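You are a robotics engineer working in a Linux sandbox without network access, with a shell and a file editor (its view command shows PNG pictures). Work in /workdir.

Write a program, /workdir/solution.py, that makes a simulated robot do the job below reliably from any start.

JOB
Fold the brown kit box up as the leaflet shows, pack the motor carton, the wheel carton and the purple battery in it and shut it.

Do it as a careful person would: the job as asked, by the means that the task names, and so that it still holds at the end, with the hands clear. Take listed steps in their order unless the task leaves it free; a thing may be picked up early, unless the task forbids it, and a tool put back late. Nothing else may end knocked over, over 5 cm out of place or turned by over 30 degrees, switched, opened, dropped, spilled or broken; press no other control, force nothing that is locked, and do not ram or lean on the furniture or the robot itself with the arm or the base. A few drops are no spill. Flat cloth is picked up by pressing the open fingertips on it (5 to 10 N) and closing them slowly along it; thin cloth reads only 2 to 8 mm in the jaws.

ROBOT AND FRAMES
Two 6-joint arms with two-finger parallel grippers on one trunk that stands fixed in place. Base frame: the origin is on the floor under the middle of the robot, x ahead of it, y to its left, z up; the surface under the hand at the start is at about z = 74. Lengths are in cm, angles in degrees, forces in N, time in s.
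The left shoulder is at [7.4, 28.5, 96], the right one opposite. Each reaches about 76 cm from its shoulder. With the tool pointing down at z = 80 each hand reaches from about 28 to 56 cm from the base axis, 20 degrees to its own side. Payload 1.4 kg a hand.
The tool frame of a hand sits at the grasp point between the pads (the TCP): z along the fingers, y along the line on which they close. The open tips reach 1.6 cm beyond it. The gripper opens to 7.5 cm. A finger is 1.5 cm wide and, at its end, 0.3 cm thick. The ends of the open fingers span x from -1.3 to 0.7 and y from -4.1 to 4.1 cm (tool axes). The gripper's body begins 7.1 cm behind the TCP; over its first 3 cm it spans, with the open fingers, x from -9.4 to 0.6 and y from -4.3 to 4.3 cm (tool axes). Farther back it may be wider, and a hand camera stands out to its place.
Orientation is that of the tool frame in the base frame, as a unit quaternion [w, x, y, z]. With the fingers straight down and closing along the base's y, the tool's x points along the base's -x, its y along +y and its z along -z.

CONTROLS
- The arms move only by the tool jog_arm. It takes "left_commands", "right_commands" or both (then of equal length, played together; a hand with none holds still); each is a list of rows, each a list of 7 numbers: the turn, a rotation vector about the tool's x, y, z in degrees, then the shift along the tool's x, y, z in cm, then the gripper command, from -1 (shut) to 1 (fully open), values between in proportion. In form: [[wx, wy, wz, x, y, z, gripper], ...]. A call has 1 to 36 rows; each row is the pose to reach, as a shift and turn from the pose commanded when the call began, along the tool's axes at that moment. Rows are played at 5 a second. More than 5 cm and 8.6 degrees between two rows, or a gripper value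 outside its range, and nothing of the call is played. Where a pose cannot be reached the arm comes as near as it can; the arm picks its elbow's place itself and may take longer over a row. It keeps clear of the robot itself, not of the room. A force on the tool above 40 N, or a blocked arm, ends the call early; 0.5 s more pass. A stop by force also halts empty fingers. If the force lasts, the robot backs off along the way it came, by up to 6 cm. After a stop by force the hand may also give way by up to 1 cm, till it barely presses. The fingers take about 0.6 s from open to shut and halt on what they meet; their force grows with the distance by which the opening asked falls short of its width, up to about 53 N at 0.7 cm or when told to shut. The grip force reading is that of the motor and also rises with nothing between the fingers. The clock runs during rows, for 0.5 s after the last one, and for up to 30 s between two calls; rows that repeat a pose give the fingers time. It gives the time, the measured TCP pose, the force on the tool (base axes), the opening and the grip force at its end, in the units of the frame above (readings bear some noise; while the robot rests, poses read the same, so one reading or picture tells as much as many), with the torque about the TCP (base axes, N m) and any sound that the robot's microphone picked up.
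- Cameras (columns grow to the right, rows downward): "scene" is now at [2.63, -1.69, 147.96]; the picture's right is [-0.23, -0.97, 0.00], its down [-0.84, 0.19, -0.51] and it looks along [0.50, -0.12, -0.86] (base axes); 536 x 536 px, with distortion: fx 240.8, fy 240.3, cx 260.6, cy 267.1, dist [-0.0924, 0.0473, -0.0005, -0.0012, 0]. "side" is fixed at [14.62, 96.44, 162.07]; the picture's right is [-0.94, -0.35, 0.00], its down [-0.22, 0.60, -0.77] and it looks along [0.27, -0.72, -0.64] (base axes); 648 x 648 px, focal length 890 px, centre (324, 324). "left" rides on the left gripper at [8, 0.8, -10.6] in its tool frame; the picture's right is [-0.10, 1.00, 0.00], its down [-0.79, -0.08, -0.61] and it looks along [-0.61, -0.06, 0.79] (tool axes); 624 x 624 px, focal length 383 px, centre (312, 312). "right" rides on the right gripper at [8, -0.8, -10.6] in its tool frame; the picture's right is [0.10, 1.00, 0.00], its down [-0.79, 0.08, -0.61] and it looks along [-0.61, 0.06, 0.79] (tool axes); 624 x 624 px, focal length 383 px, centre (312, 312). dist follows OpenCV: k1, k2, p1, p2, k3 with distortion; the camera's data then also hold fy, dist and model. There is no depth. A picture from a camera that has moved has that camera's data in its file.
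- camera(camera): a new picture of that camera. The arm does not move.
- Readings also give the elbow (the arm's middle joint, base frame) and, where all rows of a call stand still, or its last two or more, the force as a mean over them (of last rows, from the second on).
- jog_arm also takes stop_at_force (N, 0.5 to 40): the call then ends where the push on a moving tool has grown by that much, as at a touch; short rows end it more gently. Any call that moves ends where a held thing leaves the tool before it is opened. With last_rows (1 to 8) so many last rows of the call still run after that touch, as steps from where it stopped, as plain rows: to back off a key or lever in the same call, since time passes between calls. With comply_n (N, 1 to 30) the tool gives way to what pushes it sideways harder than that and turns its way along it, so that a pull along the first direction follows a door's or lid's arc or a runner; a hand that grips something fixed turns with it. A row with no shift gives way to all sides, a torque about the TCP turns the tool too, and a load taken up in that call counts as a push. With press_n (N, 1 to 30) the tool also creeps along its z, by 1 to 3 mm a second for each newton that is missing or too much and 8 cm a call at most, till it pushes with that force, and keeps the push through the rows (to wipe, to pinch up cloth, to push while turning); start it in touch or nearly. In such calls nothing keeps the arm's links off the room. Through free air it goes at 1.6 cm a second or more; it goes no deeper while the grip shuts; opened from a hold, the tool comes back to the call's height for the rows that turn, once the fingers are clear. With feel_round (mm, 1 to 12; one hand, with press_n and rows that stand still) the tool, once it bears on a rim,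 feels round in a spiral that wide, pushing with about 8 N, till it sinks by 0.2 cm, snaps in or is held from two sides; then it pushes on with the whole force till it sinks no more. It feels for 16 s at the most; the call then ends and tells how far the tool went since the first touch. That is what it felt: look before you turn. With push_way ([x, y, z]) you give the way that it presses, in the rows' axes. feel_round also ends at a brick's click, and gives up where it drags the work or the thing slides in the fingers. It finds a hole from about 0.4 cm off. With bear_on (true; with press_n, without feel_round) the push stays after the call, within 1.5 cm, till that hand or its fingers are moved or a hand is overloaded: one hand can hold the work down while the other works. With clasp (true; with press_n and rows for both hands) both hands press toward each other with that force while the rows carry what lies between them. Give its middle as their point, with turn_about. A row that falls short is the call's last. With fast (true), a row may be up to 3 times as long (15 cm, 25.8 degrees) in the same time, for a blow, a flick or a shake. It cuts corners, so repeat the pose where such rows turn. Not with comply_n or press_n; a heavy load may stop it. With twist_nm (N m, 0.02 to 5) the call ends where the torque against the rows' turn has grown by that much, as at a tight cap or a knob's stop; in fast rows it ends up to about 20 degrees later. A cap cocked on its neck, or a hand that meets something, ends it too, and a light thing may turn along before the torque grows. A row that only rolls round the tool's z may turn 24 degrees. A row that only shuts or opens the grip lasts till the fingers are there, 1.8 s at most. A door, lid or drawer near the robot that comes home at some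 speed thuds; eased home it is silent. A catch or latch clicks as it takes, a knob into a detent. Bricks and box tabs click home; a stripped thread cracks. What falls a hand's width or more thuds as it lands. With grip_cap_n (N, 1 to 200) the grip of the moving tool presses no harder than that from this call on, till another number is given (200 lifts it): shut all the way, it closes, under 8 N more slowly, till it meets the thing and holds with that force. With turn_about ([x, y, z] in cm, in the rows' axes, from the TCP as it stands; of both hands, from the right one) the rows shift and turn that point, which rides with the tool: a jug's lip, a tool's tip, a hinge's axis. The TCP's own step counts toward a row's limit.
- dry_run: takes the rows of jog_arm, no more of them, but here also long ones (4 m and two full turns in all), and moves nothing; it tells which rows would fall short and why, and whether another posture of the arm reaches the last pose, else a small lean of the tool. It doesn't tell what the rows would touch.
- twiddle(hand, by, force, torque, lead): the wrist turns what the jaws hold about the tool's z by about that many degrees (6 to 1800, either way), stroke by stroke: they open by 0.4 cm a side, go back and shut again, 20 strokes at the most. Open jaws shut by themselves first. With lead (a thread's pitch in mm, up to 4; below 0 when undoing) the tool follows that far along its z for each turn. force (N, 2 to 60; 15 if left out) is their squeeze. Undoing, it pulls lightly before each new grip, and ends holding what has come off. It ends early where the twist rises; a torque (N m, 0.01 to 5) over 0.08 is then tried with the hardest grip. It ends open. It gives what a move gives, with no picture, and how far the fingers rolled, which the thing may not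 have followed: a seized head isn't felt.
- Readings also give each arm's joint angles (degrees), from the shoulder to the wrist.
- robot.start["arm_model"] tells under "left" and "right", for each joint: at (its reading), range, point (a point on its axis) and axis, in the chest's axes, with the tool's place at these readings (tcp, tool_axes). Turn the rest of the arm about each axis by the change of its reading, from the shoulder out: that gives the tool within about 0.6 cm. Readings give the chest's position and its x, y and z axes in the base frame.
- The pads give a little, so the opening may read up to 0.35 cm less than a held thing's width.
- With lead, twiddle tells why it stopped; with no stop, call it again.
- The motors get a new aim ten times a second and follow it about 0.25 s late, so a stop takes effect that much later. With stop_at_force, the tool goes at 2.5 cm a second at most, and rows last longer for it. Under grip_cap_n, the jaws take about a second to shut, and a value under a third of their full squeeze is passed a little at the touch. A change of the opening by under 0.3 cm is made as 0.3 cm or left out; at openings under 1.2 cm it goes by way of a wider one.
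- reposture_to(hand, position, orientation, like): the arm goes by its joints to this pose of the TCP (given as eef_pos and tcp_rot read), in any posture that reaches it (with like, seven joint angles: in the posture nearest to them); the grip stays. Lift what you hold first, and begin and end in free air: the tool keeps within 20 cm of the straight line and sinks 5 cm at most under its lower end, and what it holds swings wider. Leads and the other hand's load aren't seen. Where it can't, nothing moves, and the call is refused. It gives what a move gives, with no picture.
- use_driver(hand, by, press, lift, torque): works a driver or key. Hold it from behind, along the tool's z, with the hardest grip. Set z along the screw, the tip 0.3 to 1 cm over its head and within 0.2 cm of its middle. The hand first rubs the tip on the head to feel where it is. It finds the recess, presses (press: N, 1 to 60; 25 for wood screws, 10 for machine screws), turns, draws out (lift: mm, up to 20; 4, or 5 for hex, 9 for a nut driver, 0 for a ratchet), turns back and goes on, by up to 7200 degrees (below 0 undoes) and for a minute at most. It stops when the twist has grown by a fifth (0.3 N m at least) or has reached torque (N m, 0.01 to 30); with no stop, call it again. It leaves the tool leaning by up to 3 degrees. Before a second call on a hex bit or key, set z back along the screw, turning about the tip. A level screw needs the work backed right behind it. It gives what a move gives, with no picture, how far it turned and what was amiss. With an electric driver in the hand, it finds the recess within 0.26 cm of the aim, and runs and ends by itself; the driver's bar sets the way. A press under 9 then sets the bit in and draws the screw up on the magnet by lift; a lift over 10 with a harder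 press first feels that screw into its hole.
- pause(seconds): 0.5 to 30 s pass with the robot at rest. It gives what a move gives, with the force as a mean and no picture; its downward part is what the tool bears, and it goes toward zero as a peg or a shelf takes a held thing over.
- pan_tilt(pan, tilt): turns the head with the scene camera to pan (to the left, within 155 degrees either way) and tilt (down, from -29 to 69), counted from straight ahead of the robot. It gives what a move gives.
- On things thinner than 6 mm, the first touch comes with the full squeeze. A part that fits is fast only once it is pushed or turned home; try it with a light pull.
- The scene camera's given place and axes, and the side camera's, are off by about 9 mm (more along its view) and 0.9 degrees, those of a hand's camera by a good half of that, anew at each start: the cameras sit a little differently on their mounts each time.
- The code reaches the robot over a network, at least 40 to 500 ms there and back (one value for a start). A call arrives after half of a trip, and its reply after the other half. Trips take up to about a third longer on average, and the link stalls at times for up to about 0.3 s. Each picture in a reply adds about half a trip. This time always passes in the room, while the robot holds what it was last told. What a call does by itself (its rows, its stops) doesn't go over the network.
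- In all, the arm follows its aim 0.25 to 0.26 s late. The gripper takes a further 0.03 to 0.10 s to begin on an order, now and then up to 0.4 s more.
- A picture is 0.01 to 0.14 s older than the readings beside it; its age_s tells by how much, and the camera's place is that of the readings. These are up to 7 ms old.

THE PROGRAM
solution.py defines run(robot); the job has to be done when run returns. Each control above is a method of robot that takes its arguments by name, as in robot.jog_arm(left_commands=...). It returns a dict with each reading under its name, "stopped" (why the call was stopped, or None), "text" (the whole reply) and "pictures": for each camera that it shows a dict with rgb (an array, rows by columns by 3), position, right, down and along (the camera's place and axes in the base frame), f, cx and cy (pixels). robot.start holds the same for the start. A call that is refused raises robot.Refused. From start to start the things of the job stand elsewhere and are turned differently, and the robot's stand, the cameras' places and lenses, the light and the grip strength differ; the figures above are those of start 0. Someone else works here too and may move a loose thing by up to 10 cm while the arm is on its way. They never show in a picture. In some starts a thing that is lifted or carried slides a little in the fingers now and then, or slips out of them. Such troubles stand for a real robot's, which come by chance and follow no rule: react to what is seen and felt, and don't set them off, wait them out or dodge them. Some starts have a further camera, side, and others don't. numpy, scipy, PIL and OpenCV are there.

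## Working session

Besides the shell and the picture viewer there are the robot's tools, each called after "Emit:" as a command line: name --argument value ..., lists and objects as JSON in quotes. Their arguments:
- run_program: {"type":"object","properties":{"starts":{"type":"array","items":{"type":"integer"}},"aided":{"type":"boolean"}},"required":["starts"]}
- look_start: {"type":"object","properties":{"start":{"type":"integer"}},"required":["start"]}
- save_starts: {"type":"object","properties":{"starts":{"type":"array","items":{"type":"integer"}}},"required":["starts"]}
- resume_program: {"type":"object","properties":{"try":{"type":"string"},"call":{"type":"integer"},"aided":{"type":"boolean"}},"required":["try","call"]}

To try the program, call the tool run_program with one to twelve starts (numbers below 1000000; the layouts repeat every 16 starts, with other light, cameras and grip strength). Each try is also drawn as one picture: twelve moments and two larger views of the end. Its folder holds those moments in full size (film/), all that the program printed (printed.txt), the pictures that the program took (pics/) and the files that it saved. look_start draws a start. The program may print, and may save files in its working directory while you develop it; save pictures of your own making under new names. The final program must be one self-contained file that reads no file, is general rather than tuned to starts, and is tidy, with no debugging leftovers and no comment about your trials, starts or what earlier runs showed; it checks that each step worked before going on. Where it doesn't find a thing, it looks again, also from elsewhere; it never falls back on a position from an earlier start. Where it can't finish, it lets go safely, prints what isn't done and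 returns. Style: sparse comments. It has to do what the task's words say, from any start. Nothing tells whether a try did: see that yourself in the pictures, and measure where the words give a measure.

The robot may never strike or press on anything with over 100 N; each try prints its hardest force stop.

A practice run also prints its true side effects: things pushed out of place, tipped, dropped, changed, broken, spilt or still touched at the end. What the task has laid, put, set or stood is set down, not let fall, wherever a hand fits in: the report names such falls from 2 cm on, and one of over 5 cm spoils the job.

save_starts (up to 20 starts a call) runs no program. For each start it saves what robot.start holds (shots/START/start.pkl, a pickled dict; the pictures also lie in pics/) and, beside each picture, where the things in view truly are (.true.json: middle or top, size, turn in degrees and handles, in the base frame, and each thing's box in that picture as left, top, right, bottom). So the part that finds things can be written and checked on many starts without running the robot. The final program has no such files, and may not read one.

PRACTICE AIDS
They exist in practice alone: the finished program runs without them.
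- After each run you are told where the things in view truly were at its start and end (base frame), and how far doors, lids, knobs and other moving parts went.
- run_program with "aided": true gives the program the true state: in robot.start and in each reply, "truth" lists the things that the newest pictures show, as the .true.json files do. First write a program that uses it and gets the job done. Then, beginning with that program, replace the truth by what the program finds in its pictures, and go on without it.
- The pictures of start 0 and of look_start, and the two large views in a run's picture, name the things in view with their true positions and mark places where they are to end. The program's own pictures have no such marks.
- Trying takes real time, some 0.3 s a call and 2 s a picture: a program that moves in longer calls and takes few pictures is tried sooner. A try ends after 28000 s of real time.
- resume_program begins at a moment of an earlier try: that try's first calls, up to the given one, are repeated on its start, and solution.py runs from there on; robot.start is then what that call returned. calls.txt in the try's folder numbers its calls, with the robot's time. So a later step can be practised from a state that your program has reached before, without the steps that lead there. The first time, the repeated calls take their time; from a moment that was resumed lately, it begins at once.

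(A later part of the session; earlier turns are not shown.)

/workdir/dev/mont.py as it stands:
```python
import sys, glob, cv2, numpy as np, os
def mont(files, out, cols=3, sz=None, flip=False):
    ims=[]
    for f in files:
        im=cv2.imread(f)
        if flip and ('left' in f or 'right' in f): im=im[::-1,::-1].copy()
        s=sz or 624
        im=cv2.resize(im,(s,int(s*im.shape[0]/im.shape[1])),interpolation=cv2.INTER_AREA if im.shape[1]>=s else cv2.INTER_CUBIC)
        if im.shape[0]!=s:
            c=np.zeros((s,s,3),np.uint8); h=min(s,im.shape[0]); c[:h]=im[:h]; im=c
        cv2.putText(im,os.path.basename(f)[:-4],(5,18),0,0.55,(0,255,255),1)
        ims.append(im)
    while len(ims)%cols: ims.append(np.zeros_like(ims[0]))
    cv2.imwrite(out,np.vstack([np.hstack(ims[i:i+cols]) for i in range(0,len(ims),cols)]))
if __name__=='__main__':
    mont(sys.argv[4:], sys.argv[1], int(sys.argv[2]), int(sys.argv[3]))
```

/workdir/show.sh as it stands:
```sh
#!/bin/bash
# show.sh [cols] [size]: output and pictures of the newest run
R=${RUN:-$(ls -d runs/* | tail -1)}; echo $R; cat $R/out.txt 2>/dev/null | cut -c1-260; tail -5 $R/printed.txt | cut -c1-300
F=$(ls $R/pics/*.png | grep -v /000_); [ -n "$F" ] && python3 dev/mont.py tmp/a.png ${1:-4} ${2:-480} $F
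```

```bash
cd /workdir && ./show.sh
```

```text
runs/048_start11
[32 94s] P 7: box 0.4 -2.4 0.1 y4 t0 |  | l -0.6,17.7,0.1 e -0.6,-0.3,-0.2 F 1,3,-6 g 0.0/39 | r 0.1,-9.2,-0.0 e 0.1,-1.2,-0.3 F -1,4,-8 g 0.0/41
[33 96s] P 7: box 0.4 -2.4 0.2 y4 t0 | 
[35 101s] P 4: box -1.6 -1.7 0.1 y-4 t0 |  | l -0.2,17.8,0.1 e -0.2,-0.2,-0.2 F 1,2,-2 g 0.0/39 | r 0.5,-8.4,0.0 e 0.5,-0.4,-0.3 F 1,2,-5 g 0.0/41
[36 103s] P 4: box -1.6 -1.7 0.2 y-4 t0 | 
[38 108s] P 12: box 1.5 0.4 0.2 y5 t0 |  | l -0.4,18.0,0.1 e -0.4,0.0,-0.2 F -3,-4,-14 g 0.0/39 | r 0.5,-8.4,-0.1 e 0.5,-0.4,-0.4 F -4,-1,-12 g 0.0/41
[39 110s] P 12: box 1.5 0.4 0.2 y5 t0 | 
[41 116s] P 7: box 0.3 -0.4 0.1 y4 t0 |  | l 0.4,18.4,0.0 e 0.4,0.4,-0.3 F 2,1,-4 g 0.0/39 | r 0.2,-7.8,0.0 e 0.2,0.2,-0.3 F -0,3,-6 g 0.0/41
[42 118s] P 7: box 0.2 -0.4 0.1 y4 t0 | 
```

```bash
cd /workdir; ls dev; wc -l dev/{kin,model,see,body,sight,debug}.py; cat mk.py; cat dev/kin.py dev/model.py
```

```text
an1.py
an2.py
base.py
base0.py
body.py
coll.py
debug.py
e1.py
e10.py
e11.py
e12.py
e13.py
e14.py
e15.py
e16.py
e17.py
e18.py
e19.py
e2.py
e20.py
e21.py
e22.py
e23.py
e24.py
e25.py
e26.py
e27.py
e28.py
e29.py
e3.py
e30.py
e31.py
e32.py
e4.py
e5.py
e6.py
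e7.py
e8.py
e9.py
geo.py
kin.py
kin_test.py
lib.py
mock.py
model.py
mont.py
see.py
sight.py
  101 dev/kin.py
   82 dev/model.py
  166 dev/see.py
  190 dev/body.py
  131 dev/sight.py
  102 dev/debug.py
  772 total
#!/usr/bin/env python3
# mk.py exp.py [run checkpoint]
import sys, base64, zlib, glob, os, pickle
mods=[m for m in ('kin','model','see','body','sight','job','debug') if os.path.exists(f'/workdir/dev/{m}.py')]
s=''.join(open(f'/workdir/dev/{m}.py').read() for m in mods)+'\n\n'+open(f'/workdir/dev/{sys.argv[1]}.py').read()
if len(sys.argv)>2:
    d=glob.glob(f'/workdir/runs/{sys.argv[2]}*')[0]; k=sys.argv[3]; raw=open(f'{d}/cp_{k}.pkl','rb').read() if os.path.exists(f'{d}/cp_{k}.pkl') else pickle.load(open(f'{d}/cps.pkl','rb'))[int(k) if k.isdigit() else k]
    n=int(d.split('start')[1])
    s+=f'\nSAVED={base64.b64encode(zlib.compress(raw))!r}\nHAS_SIDE={os.path.exists(d+"/pics/000_side.png") or os.path.exists(f"/workdir/shots/{n}/pics/000_side.png")}\n'
    print('resume',os.path.basename(d),pickle.loads(raw)['calls'])
open('/workdir/solution.py','w').write(s)
import itertools
import math

import cv2
import numpy as np
from scipy.fft import fft2, ifft2
from scipy.optimize import least_squares
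from scipy.spatial.transform import Rotation as Rot

X, Y, Z = np.eye(3)
DOWN = np.diag([-1.0, 1.0, -1.0])
HANDS = ('left', 'right')
SIDE = {'left': 1.0, 'right': -1.0}
LIMITS = np.array([[-148, 173], [-88, 118], [2, 175], [-88, 88], [2, 178], [-118, 118]], float)
V = lambda *a: np.array(a, float)


def quat_R(q):
    return Rot.from_quat([q[1], q[2], q[3], q[0]]).as_matrix()


def R_quat(R):
    q = Rot.from_matrix(R).as_quat()
    return [float(v) for v in (q[3], q[0], q[1], q[2])]


def unit(v):
    v = np.asarray(v, float)
    return v / np.linalg.norm(v)


def rot(axis, deg):
    return cv2.Rodrigues(unit(axis) * math.radians(deg))[0]


def rotvec(R):
    return np.degrees(Rot.from_matrix(R).as_rotvec())


TOOL0 = np.array([[0, 0, 1.0], [0, 1, 0], [-1, 0, 0]])


def fk(h, q, links=False):
    s = SIDE[h]
    R1 = rot(Z, -s * q[0])
    sh = V(6, 30 * s, 96) + R1 @ V(2, 0, 0)
    el = sh + R1 @ rot(Y, q[1]) @ V(0, 0, 26.4)
    R3 = R1 @ rot(Y, q[1] + q[2] - 90)
    j4 = el + R3 @ V(24.5, 0, 6)
    R4 = R3 @ rot(Y, q[3])
    w = j4 + R4 @ V(7.4, 0, 0)
    R = R4 @ rot(Z, s * (q[4] - 90)) @ rot(X, -s * q[5]) @ TOOL0
    p = w + R @ V(4.4, 0, 16.63)
    return (p, R, (sh, el, j4, w, R4)) if links else (p, R)


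def ik(h, p, R):
    s = SIDE[h]
    w = p - R @ V(4.4, 0, 16.63) - V(6, 30 * s, 96)
    yaw = math.degrees(math.atan2(w[1], w[0]))
    Rl = rot(Z, -yaw) @ R
    z = Rl[:, 2]
    side = math.degrees(math.asin(np.clip(z[1], -1, 1)))
    pitch = math.atan2(-z[2], z[0])
    r = math.hypot(w[0], w[1]) - 2 - 7.4 * math.cos(pitch)
    u = w[2] + 7.4 * math.sin(pitch)
    a, b, d = 26.4, math.hypot(24.5, 6), math.hypot(r, u)
    if d > a + b - 0.05 or d < 5:
        return None
    q2 = 90 - math.degrees(math.atan2(u, r) + math.acos((a * a + d * d - b * b) / (2 * a * d)))
    q3 = 180 - math.degrees(math.acos((a * a + b * b - d * d) / (2 * a * b))) + math.degrees(math.atan2(6, 24.5))
    pitch = math.degrees(pitch)
    M = (rot(Y, pitch) @ rot(Z, side)).T @ Rl @ TOOL0.T
    roll = math.degrees(math.atan2(M[2, 1], M[1, 1]))
    return V(-s * yaw, q2, q3, pitch + 90 - q2 - q3, 90 + s * side, -s * roll)


def margin(h, p, R):
    q = ik(h, p, R)
    return -99.0 if q is None else float(min((q - LIMITS[:, 0]).min(), (LIMITS[:, 1] - q).min()))


def jacobian(h, q):
    p, R = fk(h, q)
    J = np.zeros((6, 6))
    for j in range(6):
        p2, R2 = fk(h, q + 0.01 * np.eye(6)[j])
        J[:3, j] = (p2 - p) / 0.01
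        J[3:, j] = rotvec(R2 @ R.T) / 0.01
    return J


def turned(vector):
    return cv2.Rodrigues(np.radians(np.asarray(vector, float)))[0]


def tool(z, x):
    """The tool's axes with the fingers along z and the camera's side towards x."""
    z = unit(z)
    x = unit(np.asarray(x, float) - z * (z @ x))
    return np.column_stack([x, np.cross(z, x), z])

# The kit box in its own frame: u across, v towards the lid, w up, from the middle of the floor's underside.
CARD = 0.3


def _panels():
    both = lambda half: half + [(-u, v) for u, v in half[::-1]]
    P = {
        'floor': (None, None, both([(9.15, -8.65), (9.15, 8.62)])),
        'front wall': ('floor', (0, -8.65, 0, -1), both([(9.22, -13.45), (9.22, -8.65)])),
        'wall top': ('front wall', (0, -13.45, 0, -1), both([(8.85, -14.15), (8.85, -13.45)])),
        'inner wall': ('wall top', (0, -14.15, 0, -1), both([(3.2, -18.6), (3.4, -19.0), (6.6, -19.0), (6.8, -18.6), (8.6, -18.6), (8.8, -14.15)])),
        'back wall': ('floor', (0, 8.62, 0, 1), both([(9.15, 8.62), (9.15, 13.5)])),
        'lid': ('back wall', (0, 13.5, 0, 1), both([(8.7, 13.5), (8.7, 29.75)])),
        'lid flap': ('lid', (0, 29.75, 0, 1), both([(8.2, 29.75), (7.0, 33.7)])),
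    }
    for name, s in (('left', -1), ('right', 1)):
        m = lambda pts: [(s * u, v) for u, v in pts][::s]
        P[name + ' side'] = ('floor', (s * 9.15, 0, s, 0), m([(9.15, -8.3), (13.95, -8.3), (13.95, 8.33), (9.15, 8.33)]))
        P[name + ' front ear'] = (name + ' side', (0, -8.3, 0, -1), m([(9.4, -14.2), (12.7, -14.2), (13.7, -12.3), (13.7, -8.3), (9.4, -8.3)]))
        P[name + ' back ear'] = (name + ' side', (0, 8.33, 0, 1), m([(9.4, 8.33), (13.7, 8.33), (13.7, 12.0), (12.7, 13.8), (9.4, 13.8)]))
        P[name + ' lid wing'] = ('lid', (s * 8.7, 0, s, 0), m([(8.7, 14.1), (9.8, 14.5), (11.4, 16.15), (12.65, 18.4), (12.65, 27.5), (8.7, 29.0)]))
    return {n: (p, h, np.array(q, float)) for n, (p, h, q) in P.items()}


PANELS = _panels()
NAMES = list(PANELS)
SLOTS = [np.array([(s * 3.15, -8.25), (s * 3.15, -7.72), (s * 6.85, -7.72), (s * 6.85, -8.25)][::s]) for s in (-1, 1)]


def frames(angles):
    """For each panel the turn and shift that take it from the flat blank to its place."""
    F = {'floor': (np.eye(3), np.zeros(3))}
    for n, (parent, hinge, _) in PANELS.items():
        if parent:
            R, t = F[parent]
            at = V(hinge[0], hinge[1], CARD / 2)
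            H = rot(np.cross(V(*hinge[2:], 0), Z), angles.get(n, 0.0))
            F[n] = R @ H, t + R @ (at - H @ at)
    return F


def _sites(step=1.3):
    """Short pieces of the cut edges and creases: panel, middle, half length as a vector, and the child for a crease."""
    out = []
    for k, (n, (parent, hinge, poly)) in enumerate(PANELS.items()):
        for ring in [poly] + (SLOTS if n == 'floor' else []):
            for a, b in zip(ring, np.roll(ring, -1, 0)):
                length = np.linalg.norm(b - a)
                count = max(1, round(length / step))
                for i in range(count if length > 0.8 else 0):
                    mid = a + (b - a) * (i + 0.5) / count
                    on = [c for c, (p, h, _) in PANELS.items() if n in (c, p) and h and abs((mid - h[:2]) @ h[2:]) < 0.01]
                    if n not in on:
                        out.append((k, *mid, CARD / 2, *((b - a) / count / 2), 0, NAMES.index(on[0]) if on else -1))
    out = np.array(out)
    return out[:, 0].astype(int), out[:, 1:4], out[:, 4:7], out[:, 7].astype(int)


SITE_PANEL, SITE_AT, SITE_HALF, SITE_CHILD = _sites()


def inside(poly, q):
    a, b = poly[:, None], np.roll(poly, -1, 0)[:, None]
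    with np.errstate(divide='ignore', invalid='ignore'):
        cross = ((a[..., 1] > q[:, 1]) != (b[..., 1] > q[:, 1])) & (
            q[:, 0] < a[..., 0] + (q[:, 1] - a[..., 1]) * (b[..., 0] - a[..., 0]) / (b[..., 1] - a[..., 1]))
    return cross.sum(0) % 2 == 1


def hidden(F, eye, P, slack=0.5):
    """Which of the points P some panel hides from the eye."""
    out = np.zeros(len(P), bool)
    far = np.linalg.norm(P - eye, axis=1)
    for n, (R, t) in F.items():
        e, q = (eye - t) @ R, (P - t) @ R
        with np.errstate(divide='ignore', invalid='ignore'):
            s = (CARD / 2 - e[2]) / (q[:, 2] - e[2])
        cut = (s > 0) & ((1 - s) * far > slack) & (abs(q[:, 2] - CARD / 2) > 0.2)
        if cut.any():
            out[cut] |= inside(PANELS[n][2], e[:2] + (q[cut, :2] - e[:2]) * s[cut, None])
    return out
```

```bash
cd /workdir; cat dev/body.py dev/debug.py
```

```text
TABLE = 74.0
OPEN = 7.5
TIP = V(0, 0, 1.6)
SLACK = V(0.26, 1.25, 0.76, 0.71, 0.70, 0.63)  # degrees that friction keeps each joint short of its command
STIFF = V(80, 80, 80, 10, 10, 10)  # N m per radian


class Trouble(Exception):
    pass


class Aim:
    """A true pose of the tool, given by the place p of its point `at`, with the opening and the force to exert there."""
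    def __init__(s, p, R, gap=0.0, F=(0, 0, 0), at=TIP):
        s.p, s.R, s.gap, s.F, s.at = np.array(p, float), R, gap, np.array(F, float), np.array(at, float)

    @property
    def tcp(s):
        return s.p - s.R @ s.at

    def but(s, **changes):
        return Aim(**{**vars(s), **changes})

    def on(s, at):
        return s.but(p=s.tcp + s.R @ at, at=at)

    def shifted(s, *d):
        return s.but(p=s.p + np.ravel(d))

    def towards(s, other, t):
        mix = lambda a, b: a + (b - a) * t
        return Aim(mix(s.p, other.p), s.R @ turned(rotvec(s.R.T @ other.R) * t), mix(s.gap, other.gap), mix(s.F, other.F), mix(s.at, other.at))


class Arm:
    """One arm, with the measured errors of its joints and of its camera's mount."""
    def __init__(s, name, reading):
        s.name = name
        s.offset, s.mount = np.zeros(6), np.zeros(6)
        s.slack, s.sag, s.lags = SLACK.copy(), np.zeros(6), []
        s.read(reading)
        s.rest()

    def read(s, reading):
        s.q = ik(s.name, np.array(reading[s.name + '_eef_pos'], float), quat_R(reading[s.name + '_tcp_rot']))
        s.gap = reading[s.name + '_finger_gap']

    def rest(s):
        s.sent, s.way = s.q, np.zeros(6)
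        s.aim = Aim(*s.pose(), s.gap, at=np.zeros(3)).on(TIP)

    def pose(s):
        return fk(s.name, s.q + s.offset)

    def place(s, at=None):
        p, R = s.pose()
        return p + R @ (s.aim.at if at is None else at)

    def joints(s, aim):
        q = ik(s.name, aim.tcp, aim.R)
        return None if q is None else q - s.offset

    def room(s, aim):
        """Degrees left to the nearest joint limit."""
        q = s.joints(aim)
        return -99.0 if q is None else min((q - LIMITS[:, 0]).min(), (LIMITS[:, 1] - q).min())

    def levers(s, q, at):
        J = jacobian(s.name, q + s.offset)
        return 0.573 * J[:3].T + np.cross(J[3:].T, fk(s.name, q + s.offset)[1] @ at / 100)

    def commands(s, aims):
        """Joint commands that reach the aims against friction and press with their force."""
        before, way, out = s.joints(s.aim), s.way, []
        for aim in aims:
            if s.room(aim) < 1.0:
                raise Trouble(f'the {s.name} hand cannot reach {aim.p.round(1)}')
            q = s.joints(aim)
            way, before = np.clip(way + (q - before) / 0.15, -1, 1), q
            push = np.degrees(s.levers(q, aim.at) @ aim.F / STIFF) if aim.F.any() else 0
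            out.append((np.clip(q + way * s.slack - s.sag + push, LIMITS[:, 0] + 0.3, LIMITS[:, 1] - 0.3), way, aim))
        return out

    def learn(s):
        """Refits friction and sag from where the arm has come to rest in free air."""
        s.lags.append((s.way, s.q - s.sent + s.way * SLACK))
        way, lag = map(np.array, zip(*s.lags[-30:]))
        for j in range(6):
            A = np.c_[-way[:, j], np.ones(len(way))] * (abs(way[:, j, None]) > 0.9)
            more, s.sag[j] = np.linalg.solve(A.T @ A + np.diag([0.7, 1.5]), A.T @ lag[:, j])
            s.slack[j] = SLACK[j] + more

    def force(s):
        """The force exerted at the aim's point, from the joints' springs less their friction."""
        torque = STIFF * np.radians(s.sent + s.sag - s.q - s.way * s.slack)
        w = 1 / (STIFF * np.radians(s.slack))
        return np.linalg.lstsq(s.levers(s.q, s.aim.at) * w[:, None], torque * w, rcond=None)[0]

    def camera(s, q, eye, offset=None, mount=None):
        p, R = fk(s.name, q + (s.offset if offset is None else offset))
        mount = s.mount if mount is None else mount
        return p + R @ (eye[0] + mount[:3]), R @ turned(mount[3:]) @ eye[1]


class Body:
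    def __init__(s, robot):
        s.robot = robot
        s.arm = {h: Arm(h, robot.start) for h in HANDS}

    def call(s, control, **arguments):
        try:
            reply = getattr(s.robot, control)(**arguments)
        except s.robot.Refused as why:
            raise Trouble(f'{control} was refused: {why}')
        for arm in s.arm.values():
            if arm.name + '_eef_pos' in reply:
                arm.read(reply)
        return reply

    def settle(s, hand, aim):
        """Goes to the aim through free air, and so learns the commanded pose anew."""
        arm = s.arm[hand]
        before, arm.sent = arm.q, arm.joints(aim)
        p, R = fk(hand, arm.sent)
        s.call('reposture_to', hand=hand, position=p.tolist(), orientation=R_quat(R))
        arm.way = np.clip((arm.sent - before) / SLACK, -1, 1)
        arm.aim = Aim(*arm.pose(), arm.aim.gap, at=np.zeros(3)).on(TIP)

    def go(s, step=2.0, turn=4.5, rows=1, hold=0, by_joints=False, **options):
        """Moves the named hands together through an aim or a list of aims each."""
        goals = {h: options.pop(h) for h in HANDS if h in options}
        goals = {h: [s.arm[h].aim] + (g if isinstance(g, list) else [g]) for h, g in goals.items()}
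        paths = {h: [] for h in goals}
        for k in range(max(map(len, goals.values())) - 1):
            legs = {h: (g[min(k, len(g) - 1)], g[min(k + 1, len(g) - 1)]) for h, g in goals.items()}
            n = max(max(np.linalg.norm(b.tcp - a.tcp) / step, np.linalg.norm(rotvec(a.R.T @ b.R)) / turn,
                        np.linalg.norm(b.F - a.F) / 2.5, rows) for a, b in legs.values())
            for h, (a, b) in legs.items():
                shares = np.linspace(0, 1, math.ceil(n) + 1)[1:]
                if by_joints:
                    q0, q1 = ik(h, a.tcp, a.R), ik(h, b.tcp, b.R)
                    if q1 is None:
                        raise Trouble(f'the {h} hand cannot reach {b.p.round(1)}')
                    paths[h] += [Aim(*fk(h, q0 + (q1 - q0) * t), b.gap, at=np.zeros(3)).on(b.at) for t in shares]
                else:
                    paths[h] += [a.towards(b, t) for t in shares]
        return s.play({h: p + p[-1:] * hold for h, p in paths.items()}, **options)

    def play(s, paths, **options):
        hands = list(paths)
        now, plan = [(s.arm[h].sent,) for h in hands], []
        for row in zip(*[s.arm[h].commands(paths[h]) for h in hands]):
            poses = [(fk(h, a[0]), fk(h, b[0])) for h, a, b in zip(hands, now, row)]
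            n = max(max(np.linalg.norm(a[0] - b[0]) / 4.6, np.linalg.norm(rotvec(a[1].T @ b[1])) / 8.0, 1) for a, b in poses)
            n = math.ceil(n / 3 if options.get('fast') else n)
            plan += [[(a[0] + (b[0] - a[0]) * (i + 1) / n, *b[1:]) for a, b in zip(now, row)] for i in range(n)]
            now = row
        size = math.ceil(len(plan) / math.ceil(len(plan) / 36))
        for first in range(0, len(plan), size):
            part, commands = plan[first:first + size], {}
            for k, h in enumerate(hands):
                p0, R0 = fk(h, s.arm[h].sent)
                rows = [(*fk(h, row[k][0]), row[k][2].gap) for row in part]
                commands[h + '_commands'] = [[*rotvec(R0.T @ R).tolist(), *(R0.T @ (p - p0)).tolist(), float(np.clip(gap / 3.75 - 1, -1, 1))]
                                             for p, R, gap in rows]
            reply = s.call('jog_arm', **commands, **options)
            for h, last in zip(hands, part[-1]):
                s.arm[h].sent, s.arm[h].way, s.arm[h].aim = last
            if reply['stopped'] or 'out of reach' in reply['text']:
                for h in hands:
                    s.arm[h].rest()
                raise Trouble(reply['stopped'] or 'a move fell short')
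        return reply

    def swing(s, **goals):
        s.go(step=3.0, turn=5.5, hold=2, by_joints=True, **goals)
        for h in goals:
            s.arm[h].learn()

    def view(s, camera):
        view = View(s.call('camera', camera=camera)['pictures'][camera])
        view.arm = s.arm.get(camera)
        if view.arm:
            view.q = view.arm.q
            p, R = fk(camera, view.q)
            view.eye = R.T @ (view.p - p), R.T @ view.R
            view.p, view.R = view.arm.camera(view.q, view.eye)
        return cardish(view)


import builtins, pickle, time, base64, zlib, traceback
np.set_printoptions(suppress=True, linewidth=220, precision=2)
_out = open('out.txt', 'w')
def print(*a):
    builtins.print(*a, file=_out, flush=True)

class D:
    T, fresh, log, pics, calls, clock, last, cps = {}, [], [], [], 0, 0.0, None, {}

def _note(r):
    for t in r.get('truth') or []:
        D.T[t['name'].replace('brown kit box ', '')] = t
    D.fresh = [t['name'].replace('brown kit box ', '') for t in r.get('truth') or []]
    if 'clock' in r: D.clock = r['clock']
    if 'left_eef_pos' in r: D.last = r

_call = Body.call
def _logged(s, control, **kw):
    r = _call(s, control, **kw)
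    D.calls += 1
    _note(r)
    D.log.append((D.calls, control, {k: v for k, v in r.items() if k not in ('pictures', 'truth', 'text')}))
    if control == 'camera':
        D.pics.append(dict(call=D.calls, cam=kw['camera'], pic=r['pictures'][kw['camera']], truth=r.get('truth'), arms={h: dict(vars(a), aim=dict(vars(a.aim))) for h, a in s.arm.items()}))
    else:
        for line in r['text'].split('\n'):
            k = line.split(':')[0]
            if not (k.startswith(('left_', 'right_', 'chest', 'head', 'clock')) or 'joints allow' in k or 'so far' in k):
                print('   !!', D.calls, line)
    return r
Body.call = _logged

def true_box(box):
    t = D.T['brown kit box']
    box.move(*t['centre'][:2], t['yaw'])
    for n in NAMES[1:]:
        if n in D.T and 'now' in D.T[n]: box.angles[n] = D.T[n]['now']

SHORT = {n: ''.join(w[0] for w in n.split()).upper() for n in NAMES}
SHORT.update({'lid': 'LID', 'lid flap': 'FLAP'})
def state(body, box, tag='', *hands):
    t = D.T.get('brown kit box')
    msg = f"[{D.calls} {D.clock:.0f}s] {tag}:"
    if t:
        d = box.local(V(*t['centre']))
        msg += f" box {d[0]:.1f} {d[1]:.1f} {d[2]:.1f} y{(t['yaw'] - box.place[2] + 180) % 360 - 180:.0f} t{t['tilt']:.0f} | " + ' '.join(f"{SHORT[n]} {D.T[n]['now']:.0f}" for n in D.fresh if n in SHORT and 'now' in D.T[n] and abs(D.T[n]['now']) > 0.5)
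    f = lambda v: ','.join(f'{x:.1f}' for x in v)
    for h in hands:
        a = body.arm[h]
        msg += f" | {h[0]} {f(box.local(a.place()))} e {f((a.place() - a.aim.p) @ box.R)} F {','.join(f'{x:.0f}' for x in a.force() @ box.R)} g {a.gap:.1f}/{D.last[h + '_gripper_force']:.0f}"
    print(msg)
    D.cps[D.calls] = snapshot(body, box)

def snapshot(body, box):
    arms = {h: dict(vars(a), aim=dict(vars(a.aim))) for h, a in body.arm.items()}
    return pickle.dumps(dict(arms=arms, box=vars(box), calls=D.calls, T=D.T))

def checkpoint(name, body, box):
    D.cps[name] = snapshot(body, box)
    print('checkpoint', name, 'call', D.calls)

def restore(robot):
    S = pickle.loads(zlib.decompress(base64.b64decode(SAVED)))
    body = Body.__new__(Body); body.robot = robot; body.arm = {}
    for h, d in S['arms'].items():
        a = body.arm[h] = Arm.__new__(Arm); vars(a).update(d); a.aim = Aim(**d['aim'])
    box = Box(0, 0, 0); vars(box).update(S['box'])
    D.calls, D.T = S['calls'], S['T']
    if type(robot).__name__ == 'Mock': robot.resume(body, D.T)
    return body, box

def begin(robot):
    body = Body(robot)
    body.doubt = V(1.5, 1.5, 0.9)
    for h in HANDS:
        body.settle(h, PARKED[h])
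    box = find_blank(body)
    state(body, box, 'scene')
    if D.T:
        true_box(box); body.doubt = V(0.03, 0.03, 0.1)
    if type(robot).__name__ != 'Mock': calibrate(body, box)
    for a in body.arm.values(): print(a.slack, a.sag)
    checkpoint('cal', body, box)
    return body, box

def run(robot):
    _note(robot.start)
    body = None
    try:
        body, box = restore(robot) if 'SAVED' in globals() else begin(robot)
        if type(robot).__name__ == 'Mock': robot.body, robot.box = body, box
        exp(body, box)
    except Trouble as e:
        print('FAILED', e, [f'{f.name}:{f.lineno}' for f in traceback.extract_tb(e.__traceback__)][1:4])
        if body: 
            state(body, box, 'at failure', *HANDS)
            body.call('camera', camera='side' if 'side' in robot.start.get('pictures', {}) or globals().get('HAS_SIDE') else 'scene')
    finally:
        pickle.dump((D.log, D.pics), open('log.pkl', 'wb'))
        pickle.dump(D.cps, open('cps.pkl', 'wb'))
```

```bash
cd /workdir; cat dev/see.py dev/sight.py
```

```text
class View:
    """A picture with its camera; R holds the camera's right, down and along as columns."""
    def __init__(s, pic):
        s.rgb = pic['rgb']
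        s.p, s.R = np.array(pic['position'], float), np.array([pic['right'], pic['down'], pic['along']], float).T
        s.K = np.array([[pic['f'], 0, pic['cx']], [0, pic.get('fy', pic['f']), pic['cy']], [0, 0, 1]], float)
        if 'dist' in pic:
            s.rgb = cv2.undistort(s.rgb, s.K, np.array(pic['dist'], float))
        c = cv2.GaussianBlur(s.rgb.astype(np.float32), (0, 0), 0.6)
        s.grey = np.log(c[..., :2].mean(2) + 10)
        s.free = np.ones(s.grey.shape, np.uint8)

    def project(s, P, pose=None):
        p, R = pose or (s.p, s.R)
        q = (P - p) @ R
        return q[..., :2] / np.maximum(q[..., 2:], 1e-3) * s.K.diagonal()[:2] + s.K[:2, 2]

    def ground(s, uv, z):
        d = np.concatenate([(uv - s.K[:2, 2]) / s.K.diagonal()[:2], np.ones_like(uv[..., :1])], -1) @ s.R.T
        return s.p + d * (z - s.p[2]) / d[..., 2:]

    def sample(s, image, uv):
        flat = uv.reshape(len(uv), -1, 2).astype(np.float32)
        return cv2.remap(image, flat, None, cv2.INTER_LINEAR, borderMode=cv2.BORDER_CONSTANT).reshape(uv.shape[:-1])


def placed(angles):
    F = frames(angles)
    R = np.array([F[n][0] for n in NAMES])[SITE_PANEL]
    t = np.array([F[n][1] for n in NAMES])[SITE_PANEL]
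    return F, R, np.einsum('nij,nj->ni', R, SITE_AT) + t


class Edges:
    """How well the picture shows each piece of edge, at offsets across its expected place."""
    def __init__(s, view, pose, angles, reach, which=None):
        eye = pose[0]
        F, R, P = placed(angles)
        half, up = np.einsum('nij,nj->ni', R, SITE_HALF), R[:, :, 2]
        out = np.cross(half, up)
        out /= np.linalg.norm(out, axis=1, keepdims=True)
        look = eye - P
        face = np.sign((look * up).sum(1))
        crease = SITE_CHILD >= 0
        bend = np.array([angles.get(n, 0.0) for n in NAMES])[SITE_CHILD] * crease
        shows = ~crease & ((look * out).sum(1) > 0)
        s.lift = np.where(shows, 0, face * CARD / 2)[:, None] * up
        s.lift -= (crease * face * CARD / 2 * np.tan(np.radians(np.clip(bend, 0, 100)) / 2))[:, None] * out
        P = P + s.lift
        uv = view.project(P, pose)
        along = (view.project(P + half, pose) - view.project(P - half, pose)) / 2
        length = np.linalg.norm(along, axis=1)
        normal = along[:, ::-1] * [-1, 1] / (length[:, None] + 1e-6)
        across = lambda d: abs(((view.project(P + d, pose) - uv) * normal).sum(1))
        width = np.where(crease, across(0.3 * out), shows * across(CARD / 2 * up))
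        ok = (((P - eye) @ pose[1][:, 2]) > 4) & (length > 1.5) & (view.sample(view.free, uv) > 0)
        ok &= ~crease | (abs((look * up).sum(1)) > 0.15 * np.linalg.norm(look, axis=1))
        if which is not None:
            ok &= which
        ok[ok] = ~hidden(F, eye, P[ok])
        s.view, s.ids = view, np.flatnonzero(ok)
        s.uv, s.normal, s.lift = uv[ok], normal[ok], s.lift[ok]
        s.offsets = np.arange(-reach, reach + 0.1, 0.5)
        if not ok.any():
            s.odds = np.zeros((0, len(s.offsets)))
            return
        pad = 16
        steps = np.arange(-reach - pad / 2, reach + pad / 2 + 0.1, 0.5)
        grid = (s.uv[:, None, None] + steps[:, None, None] * s.normal[:, None, None]
                + np.linspace(-0.85, 0.85, 9)[:, None] * along[ok][:, None, None])
        grey, seen = view.sample(view.grey, grid).mean(2), view.sample(view.free, grid).min(2) > 0
        rows, mid = np.arange(len(grey))[:, None], np.arange(len(s.offsets)) + pad
        at = lambda k: grey[rows, mid + k]
        flank = np.clip(np.round(2 * width[ok] + 3), 4, pad).astype(int)[:, None]
        core = np.clip(np.round(width[ok]), 1, 4).astype(int)[:, None]
        line = np.minimum(at(flank), at(-flank)) - (at(core) + at(0) + at(-core)) / 3
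        step = abs(at(2) + at(3) - at(-2) - at(-3) - 0.3 * (at(8) - at(-8))) / 2
        flat = (crease & (bend < 20))[ok, None]
        sure = (shows & (width > 0.6))[ok, None]
        strength = np.where(flat, line / 0.018, np.where(sure, np.maximum(line / 0.05, np.minimum(step / 0.04, 0.8)),
                                                         np.maximum(line / 0.05, step / 0.025)))
        strength = np.maximum(strength, 0)
        odds = 0.05 + strength ** 2 / (1 + strength ** 2) * (1 + 0.15 * np.minimum(strength, 6))
        valid = seen[rows, mid] & seen[rows, mid + flank] & seen[rows, mid - flank]
        s.odds = np.where(valid, odds, 0.2)

    def shift(s, pose, P):
        return ((s.view.project(P[s.ids] + s.lift, pose) - s.uv) * s.normal).sum(1)

    def match(s, shift, sigma):
        """The likely offset of each piece near the given one, and its weight."""
        near = np.exp(-0.5 * ((s.offsets - shift[:, None]) / sigma) ** 2)
        w = near * s.odds ** 2
        total = w.sum(1) + 1e-9
        level = total / (near.sum(1) + 1e-9)
        return (w * s.offsets).sum(1) / total, level / (level + 0.1)

    def score(s, shift):
        k = np.clip(np.round((shift - s.offsets[0]) * 2), 0, len(s.offsets) - 1).astype(int)
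        return np.log(s.odds[np.arange(len(k)), k] / 0.2)


def refine(views, state, x0, spread, sigmas=(6, 4, 3, 2, 1.5, 1), which=None):
    """Fits x to the edges in the views; state(x) gives each camera's pose in the box's frame, and the angles."""
    x = np.array(x0, float)
    for sigma in sigmas:
        poses, angles = state(x)
        edges = [Edges(v, p, angles, np.ceil(3 * sigma + 2), which) for v, p in zip(views, poses)]

        def shifts(x):
            poses, angles = state(x)
            P = placed(angles)[2]
            return [e.shift(p, P) for e, p in zip(edges, poses)]
        zero = np.concatenate(shifts(x))
        J = np.array([np.concatenate(shifts(x + 0.01 * d)) - zero for d in np.eye(len(x))]).T / 0.01
        cuts, dx = np.cumsum([len(e.ids) for e in edges])[:-1], np.zeros(len(x))
        for _ in range(8):
            now = np.split(J @ dx, cuts)
            aim, w = map(np.concatenate, zip(*[e.match(d, sigma) for e, d in zip(edges, now)]))
            w = w / (1.0 + 0.3 * sigma ** 2)
            info = J.T @ (J * w[:, None])
            new = np.linalg.solve(info + np.diag(spread ** -2.0), J.T @ (w * aim) + (x0 - x) / spread ** 2)
            dx += 1.5 * (new - dx)
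        x += dx
    scores = [e.score(d) for e, d in zip(edges, np.split(J @ dx, cuts))]
    return x, info, edges, scores


def cardish(view):
    """Leaves out of the view what is not coloured like card or wood."""
    c = cv2.GaussianBlur(view.rgb.astype(np.float32), (0, 0), 1.5)
    warm = (c[..., 0] - c[..., 2]) / (c[..., 0] + 8)
    other = cv2.morphologyEx((warm < 0.3).astype(np.uint8), cv2.MORPH_OPEN, np.ones((7, 7)))
    view.free = 1 - cv2.dilate(other, np.ones((7, 7)))
    return view


def search(view, middle, reach, yaws, scale, count=4):
    """The likeliest places (x, y, yaw) of the flat blank within reach of middle."""
    n = cv2.getOptimalDFTSize(int(2 * (reach + 36) * scale))
    axis = (np.arange(n) - n // 2) / scale
    P = np.stack([*np.meshgrid(middle[0] + axis, middle[1] + axis), np.full((n, n), middle[2] + CARD)], -1)
    uv = view.project(P)
    seen = cv2.erode(view.sample(view.free, uv) * ((P - view.p) @ view.R[:, 2] > 3), np.ones((5, 5)))
    g = cv2.GaussianBlur(view.sample(cv2.GaussianBlur(view.grey, (0, 0), 0.1 + scale / 4), uv), (0, 0), 0.3 * scale)
    xx, yy, xy = (cv2.Sobel(g, -1, *d, ksize=3) for d in ((2, 0), (0, 2), (1, 1)))
    lines = (xx - yy + 2j * xy) * (xx + yy > 0) * seen
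    lines /= abs(lines) + 4 * np.median(abs(lines[lines != 0])) if lines.any() else 1
    spectrum = fft2(lines.astype(np.complex64))
    at = np.concatenate([SITE_AT + t * SITE_HALF for t in (-0.75, -0.25, 0.25, 0.75)]) @ [1, 1j, 0]
    way = np.tile(SITE_HALF @ [1, 1j, 0], 4)
    near = abs(axis) <= reach
    found = []
    for yaw in yaws:
        turn = np.exp(1j * np.radians(yaw))
        q, pattern = at * turn * scale, np.zeros((n, n), np.complex64)
        np.add.at(pattern, (np.round(q.imag).astype(int), np.round(q.real).astype(int)), -(way * turn) ** 2 / abs(way))
        fit = ifft2(spectrum * fft2(pattern).conj()).real[near][:, near]
        i, j = np.unravel_index(fit.argmax(), fit.shape)
        found.append((fit[i, j], middle[0] + axis[near][j], middle[1] + axis[near][i], yaw))
    best = []
    for _, *x in sorted(found, reverse=True):
        if all((abs(np.subtract(x, b)) > (2, 2, 3)).any() for b in best):
            best.append(np.array(x))
    return best[:count]


PARKED = {h: Aim((27, 42 * SIDE[h], 98), DOWN, OPEN) for h in HANDS}


class Box:
    """Where the box is believed to stand, and how far each panel is folded."""
    def __init__(s, x, y, yaw):
        s.angles = {n: 0.0 for n in NAMES[1:]}
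        s.move(x, y, yaw)

    def move(s, x, y, yaw):
        s.place = V(x, y, yaw)
        s.o, s.R = V(x, y, TABLE), rot(Z, yaw)

    def at(s, *uvw):
        return s.o + s.R @ np.ravel(uvw)

    def local(s, p):
        return (p - s.o) @ s.R


def fit_blank(view, guesses, spread, sigmas):
    """The camera's pose over the flat blank: score, pose, and the information on shifts and turns about a point ahead of it."""
    best = None
    ahead = view.R[:, 2] * 15
    for x, y, yaw in guesses:
        B = rot(Z, yaw)
        pivot, arm, R = B.T @ (view.p + ahead - (x, y, TABLE)), -B.T @ ahead, B.T @ view.R
        state = lambda d: ([(pivot + d[:3] + turned(d[3:]) @ arm, turned(d[3:]) @ R)], {})
        d, info, _, (score,) = refine([view], state, np.zeros(6), spread, sigmas)
        if best is None or score.sum() > best[0].sum():
            best = score, state(d)[0][0], info
    return best if len(best[0]) > 50 and best[0].mean() > 0.85 else None


def find_blank(body):
    for pan, tilt in ((None, None), (10, 55), (-10, 62), (25, 62)):
        if pan is not None:
            body.call('pan_tilt', pan=pan, tilt=tilt)
        view = body.view('scene')
        guesses = search(view, V(42, 8, TABLE), 26, np.arange(-180, 180, 2), 3)
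        fit = fit_blank(view, guesses, V(3, 3, 1, 0.7, 0.7, 3), (2, 1.5, 1, 1))
        if fit:
            p, R = fit[1]
            yaw = rotvec(view.R @ R.T)[2]
            aside = rot(Z, yaw) @ (p - R[:, 2] * p[2] / R[2, 2])
            return Box(*(view.ground(view.K[:2, 2], TABLE) - aside)[:2], yaw)
    raise Trouble('the flat box was not found')


def fingertips(views):
    """The ends of the open fingers in the picture and on the tool; they are dark in every view."""
    red = np.max([cv2.GaussianBlur(v.rgb[..., 0].astype(np.float32), (0, 0), 0.5) for v in views], 0)
    ends, found = np.array([(0.5, s * (OPEN / 2 + 0.15), 1.55) for s in (-1, 1)]), []
    for corner in views[0].project(ends, views[0].eye).astype(int) - 40:
        w = cv2.resize(red[corner[1]:corner[1] + 90, corner[0]:corner[0] + 80], None, fx=4, fy=4, interpolation=cv2.INTER_CUBIC)
        dark = w < (np.percentile(w[200:], 5) + np.median(w[:200])) / 2
        labels = cv2.connectedComponents(cv2.morphologyEx(dark.astype(np.uint8), cv2.MORPH_OPEN, np.ones((9, 9))))[1]
        ys, xs = np.nonzero(labels == np.bincount(labels[-1], minlength=2)[1:].argmax() + 1)
        if not len(ys):
            raise Trouble('a fingertip does not show in its camera')
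        found.append(corner + V(xs[ys < ys.min() + 16].mean() + 0.5, ys.min()) / 4 - 0.5)
    return np.array(found), ends


def survey_poses(arm, box, count):
    """Poses over the blank that differ widely in their joints, the first looking straight down."""
    poses = []
    for v, out, across, roll in itertools.product((-6, 8), (0.1, 0.5, 0.9), (-0.5, 0, 0.5), (-90, -45, 0, 45, 90)):
        target = box.at(0, v, 0)
        radial = unit(target - (6, 30 * SIDE[arm.name], TABLE))
        R = tool(radial * out + np.cross(Z, radial) * across - Z, rot(Z, roll) @ -radial)
        aim = Aim(target - R[:, 2] * 11 / math.sqrt(-R[2, 2]) - R[:, 0] * 2, R, OPEN)
        parts = aim.p + np.array([(8, 0, -12), (-9, 0, -12), (0, 0, -20)]) @ R.T
        if arm.room(aim) > 10 and parts[:, 0].min() > 24 and parts[:, 2].min() > TABLE + 10 and parts[:, 0].max() < box.o[0] + 14:
            poses.append((aim, arm.joints(aim), (R @ V(-0.3, 0, 0.95))[2]))
    if len(poses) < count:
        raise Trouble(f'the box is out of the {arm.name} hand\'s reach')
    chosen = [min(poses, key=lambda p: p[2])]
    while len(chosen) < count:
        chosen.append(max(poses, key=lambda p: min(np.linalg.norm((p[1] - c[1]) * (2, 2, 2, 1, 1, 0.6)) for c in chosen)))
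    return [c[0] for c in chosen]


def adjust(body, box, rough, sightings, tips):
    """Fits the joints' errors, the cameras' mounts and the blank's place to all that was seen."""
    def misses(x):
        B, out = rot(Z, x[2]), [(x[:3] - rough) / body.doubt]
        for h, errors in zip(HANDS, x[3:].reshape(2, 12)):
            out.append(errors / np.repeat([3.5, 0.5, 0.5], [6, 3, 3]))
            for view, (p, R), weight in sightings[h]:
                P, C = view.arm.camera(view.q, view.eye, errors[:6], errors[6:])
                P, C = B.T @ (P - (*x[:2], TABLE)), B.T @ C
                out.append(weight @ np.r_[P + 15 * C[:, 2] - p - 15 * R[:, 2], rotvec(C @ R.T)])
            if h in tips:
                view, pixels, ends = tips[h]
                out.append((view.project(ends, (view.eye[0] + errors[6:9], turned(errors[9:]) @ view.eye[1])) - pixels).ravel())
        return np.concatenate(out)
    x = np.concatenate([box.place] + [np.r_[a.offset, a.mount] for a in body.arm.values()])
    x = least_squares(misses, x, loss='soft_l1', f_scale=2.0, x_scale='jac', max_nfev=30).x
    box.move(*x[:3])
    for arm, errors in zip(body.arm.values(), x[3:].reshape(2, 12)):
        arm.offset, arm.mount = errors[:6], errors[6:]
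        arm.aim = Aim(*fk(arm.name, arm.sent - arm.way * arm.slack + arm.sag + arm.offset), arm.aim.gap, at=np.zeros(3)).on(TIP)
    return misses(x)


def calibrate(body, box):
    rough, sightings, tips = box.place, {h: [] for h in HANDS}, {}
    for h, arm in body.arm.items():
        views = []
        for aim in survey_poses(arm, box, 10):
            body.swing(**{h: aim})
            view = body.view(h)
            views.append(view)
            fit = fit_blank(view, [box.place], V(1, 1, 1, 2, 2, 2), (6, 4, 3, 2, 1.5, 1)) if sightings[h] else None
            fit = fit or fit_blank(view, search(view, box.o, 7, box.place[2] + np.arange(-12, 13, 1.5), 4), V(3, 3, 3, 6, 6, 3), (10, 8, 6, 4, 3, 2, 1.5, 1, 1))
            if fit:
                noise = np.linalg.inv(fit[2] + 1e-3 * np.eye(6)) + np.diag(np.repeat([0.12, 0.3], 3) ** 2)
                sightings[h].append((view, fit[1], np.linalg.cholesky(np.linalg.inv(noise)).T))
                if len(sightings[h]) >= 6:
                    tips[h] = (view, *fingertips(views))
                m = adjust(body, box, rough, sightings, tips)
                print(h, len(fit[0]), round(fit[0].mean(), 2), 'rms', np.sqrt((m ** 2).mean()).round(2), arm.offset.round(1), arm.mount.round(2), box.place.round(2))  #DEV
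            else: print(h, 'missed')  #DEV
            if h in tips:
                break
        else:
            raise Trouble(f'the {h} camera did not make out the flat box')
        body.swing(**{h: PARKED[h]})
```

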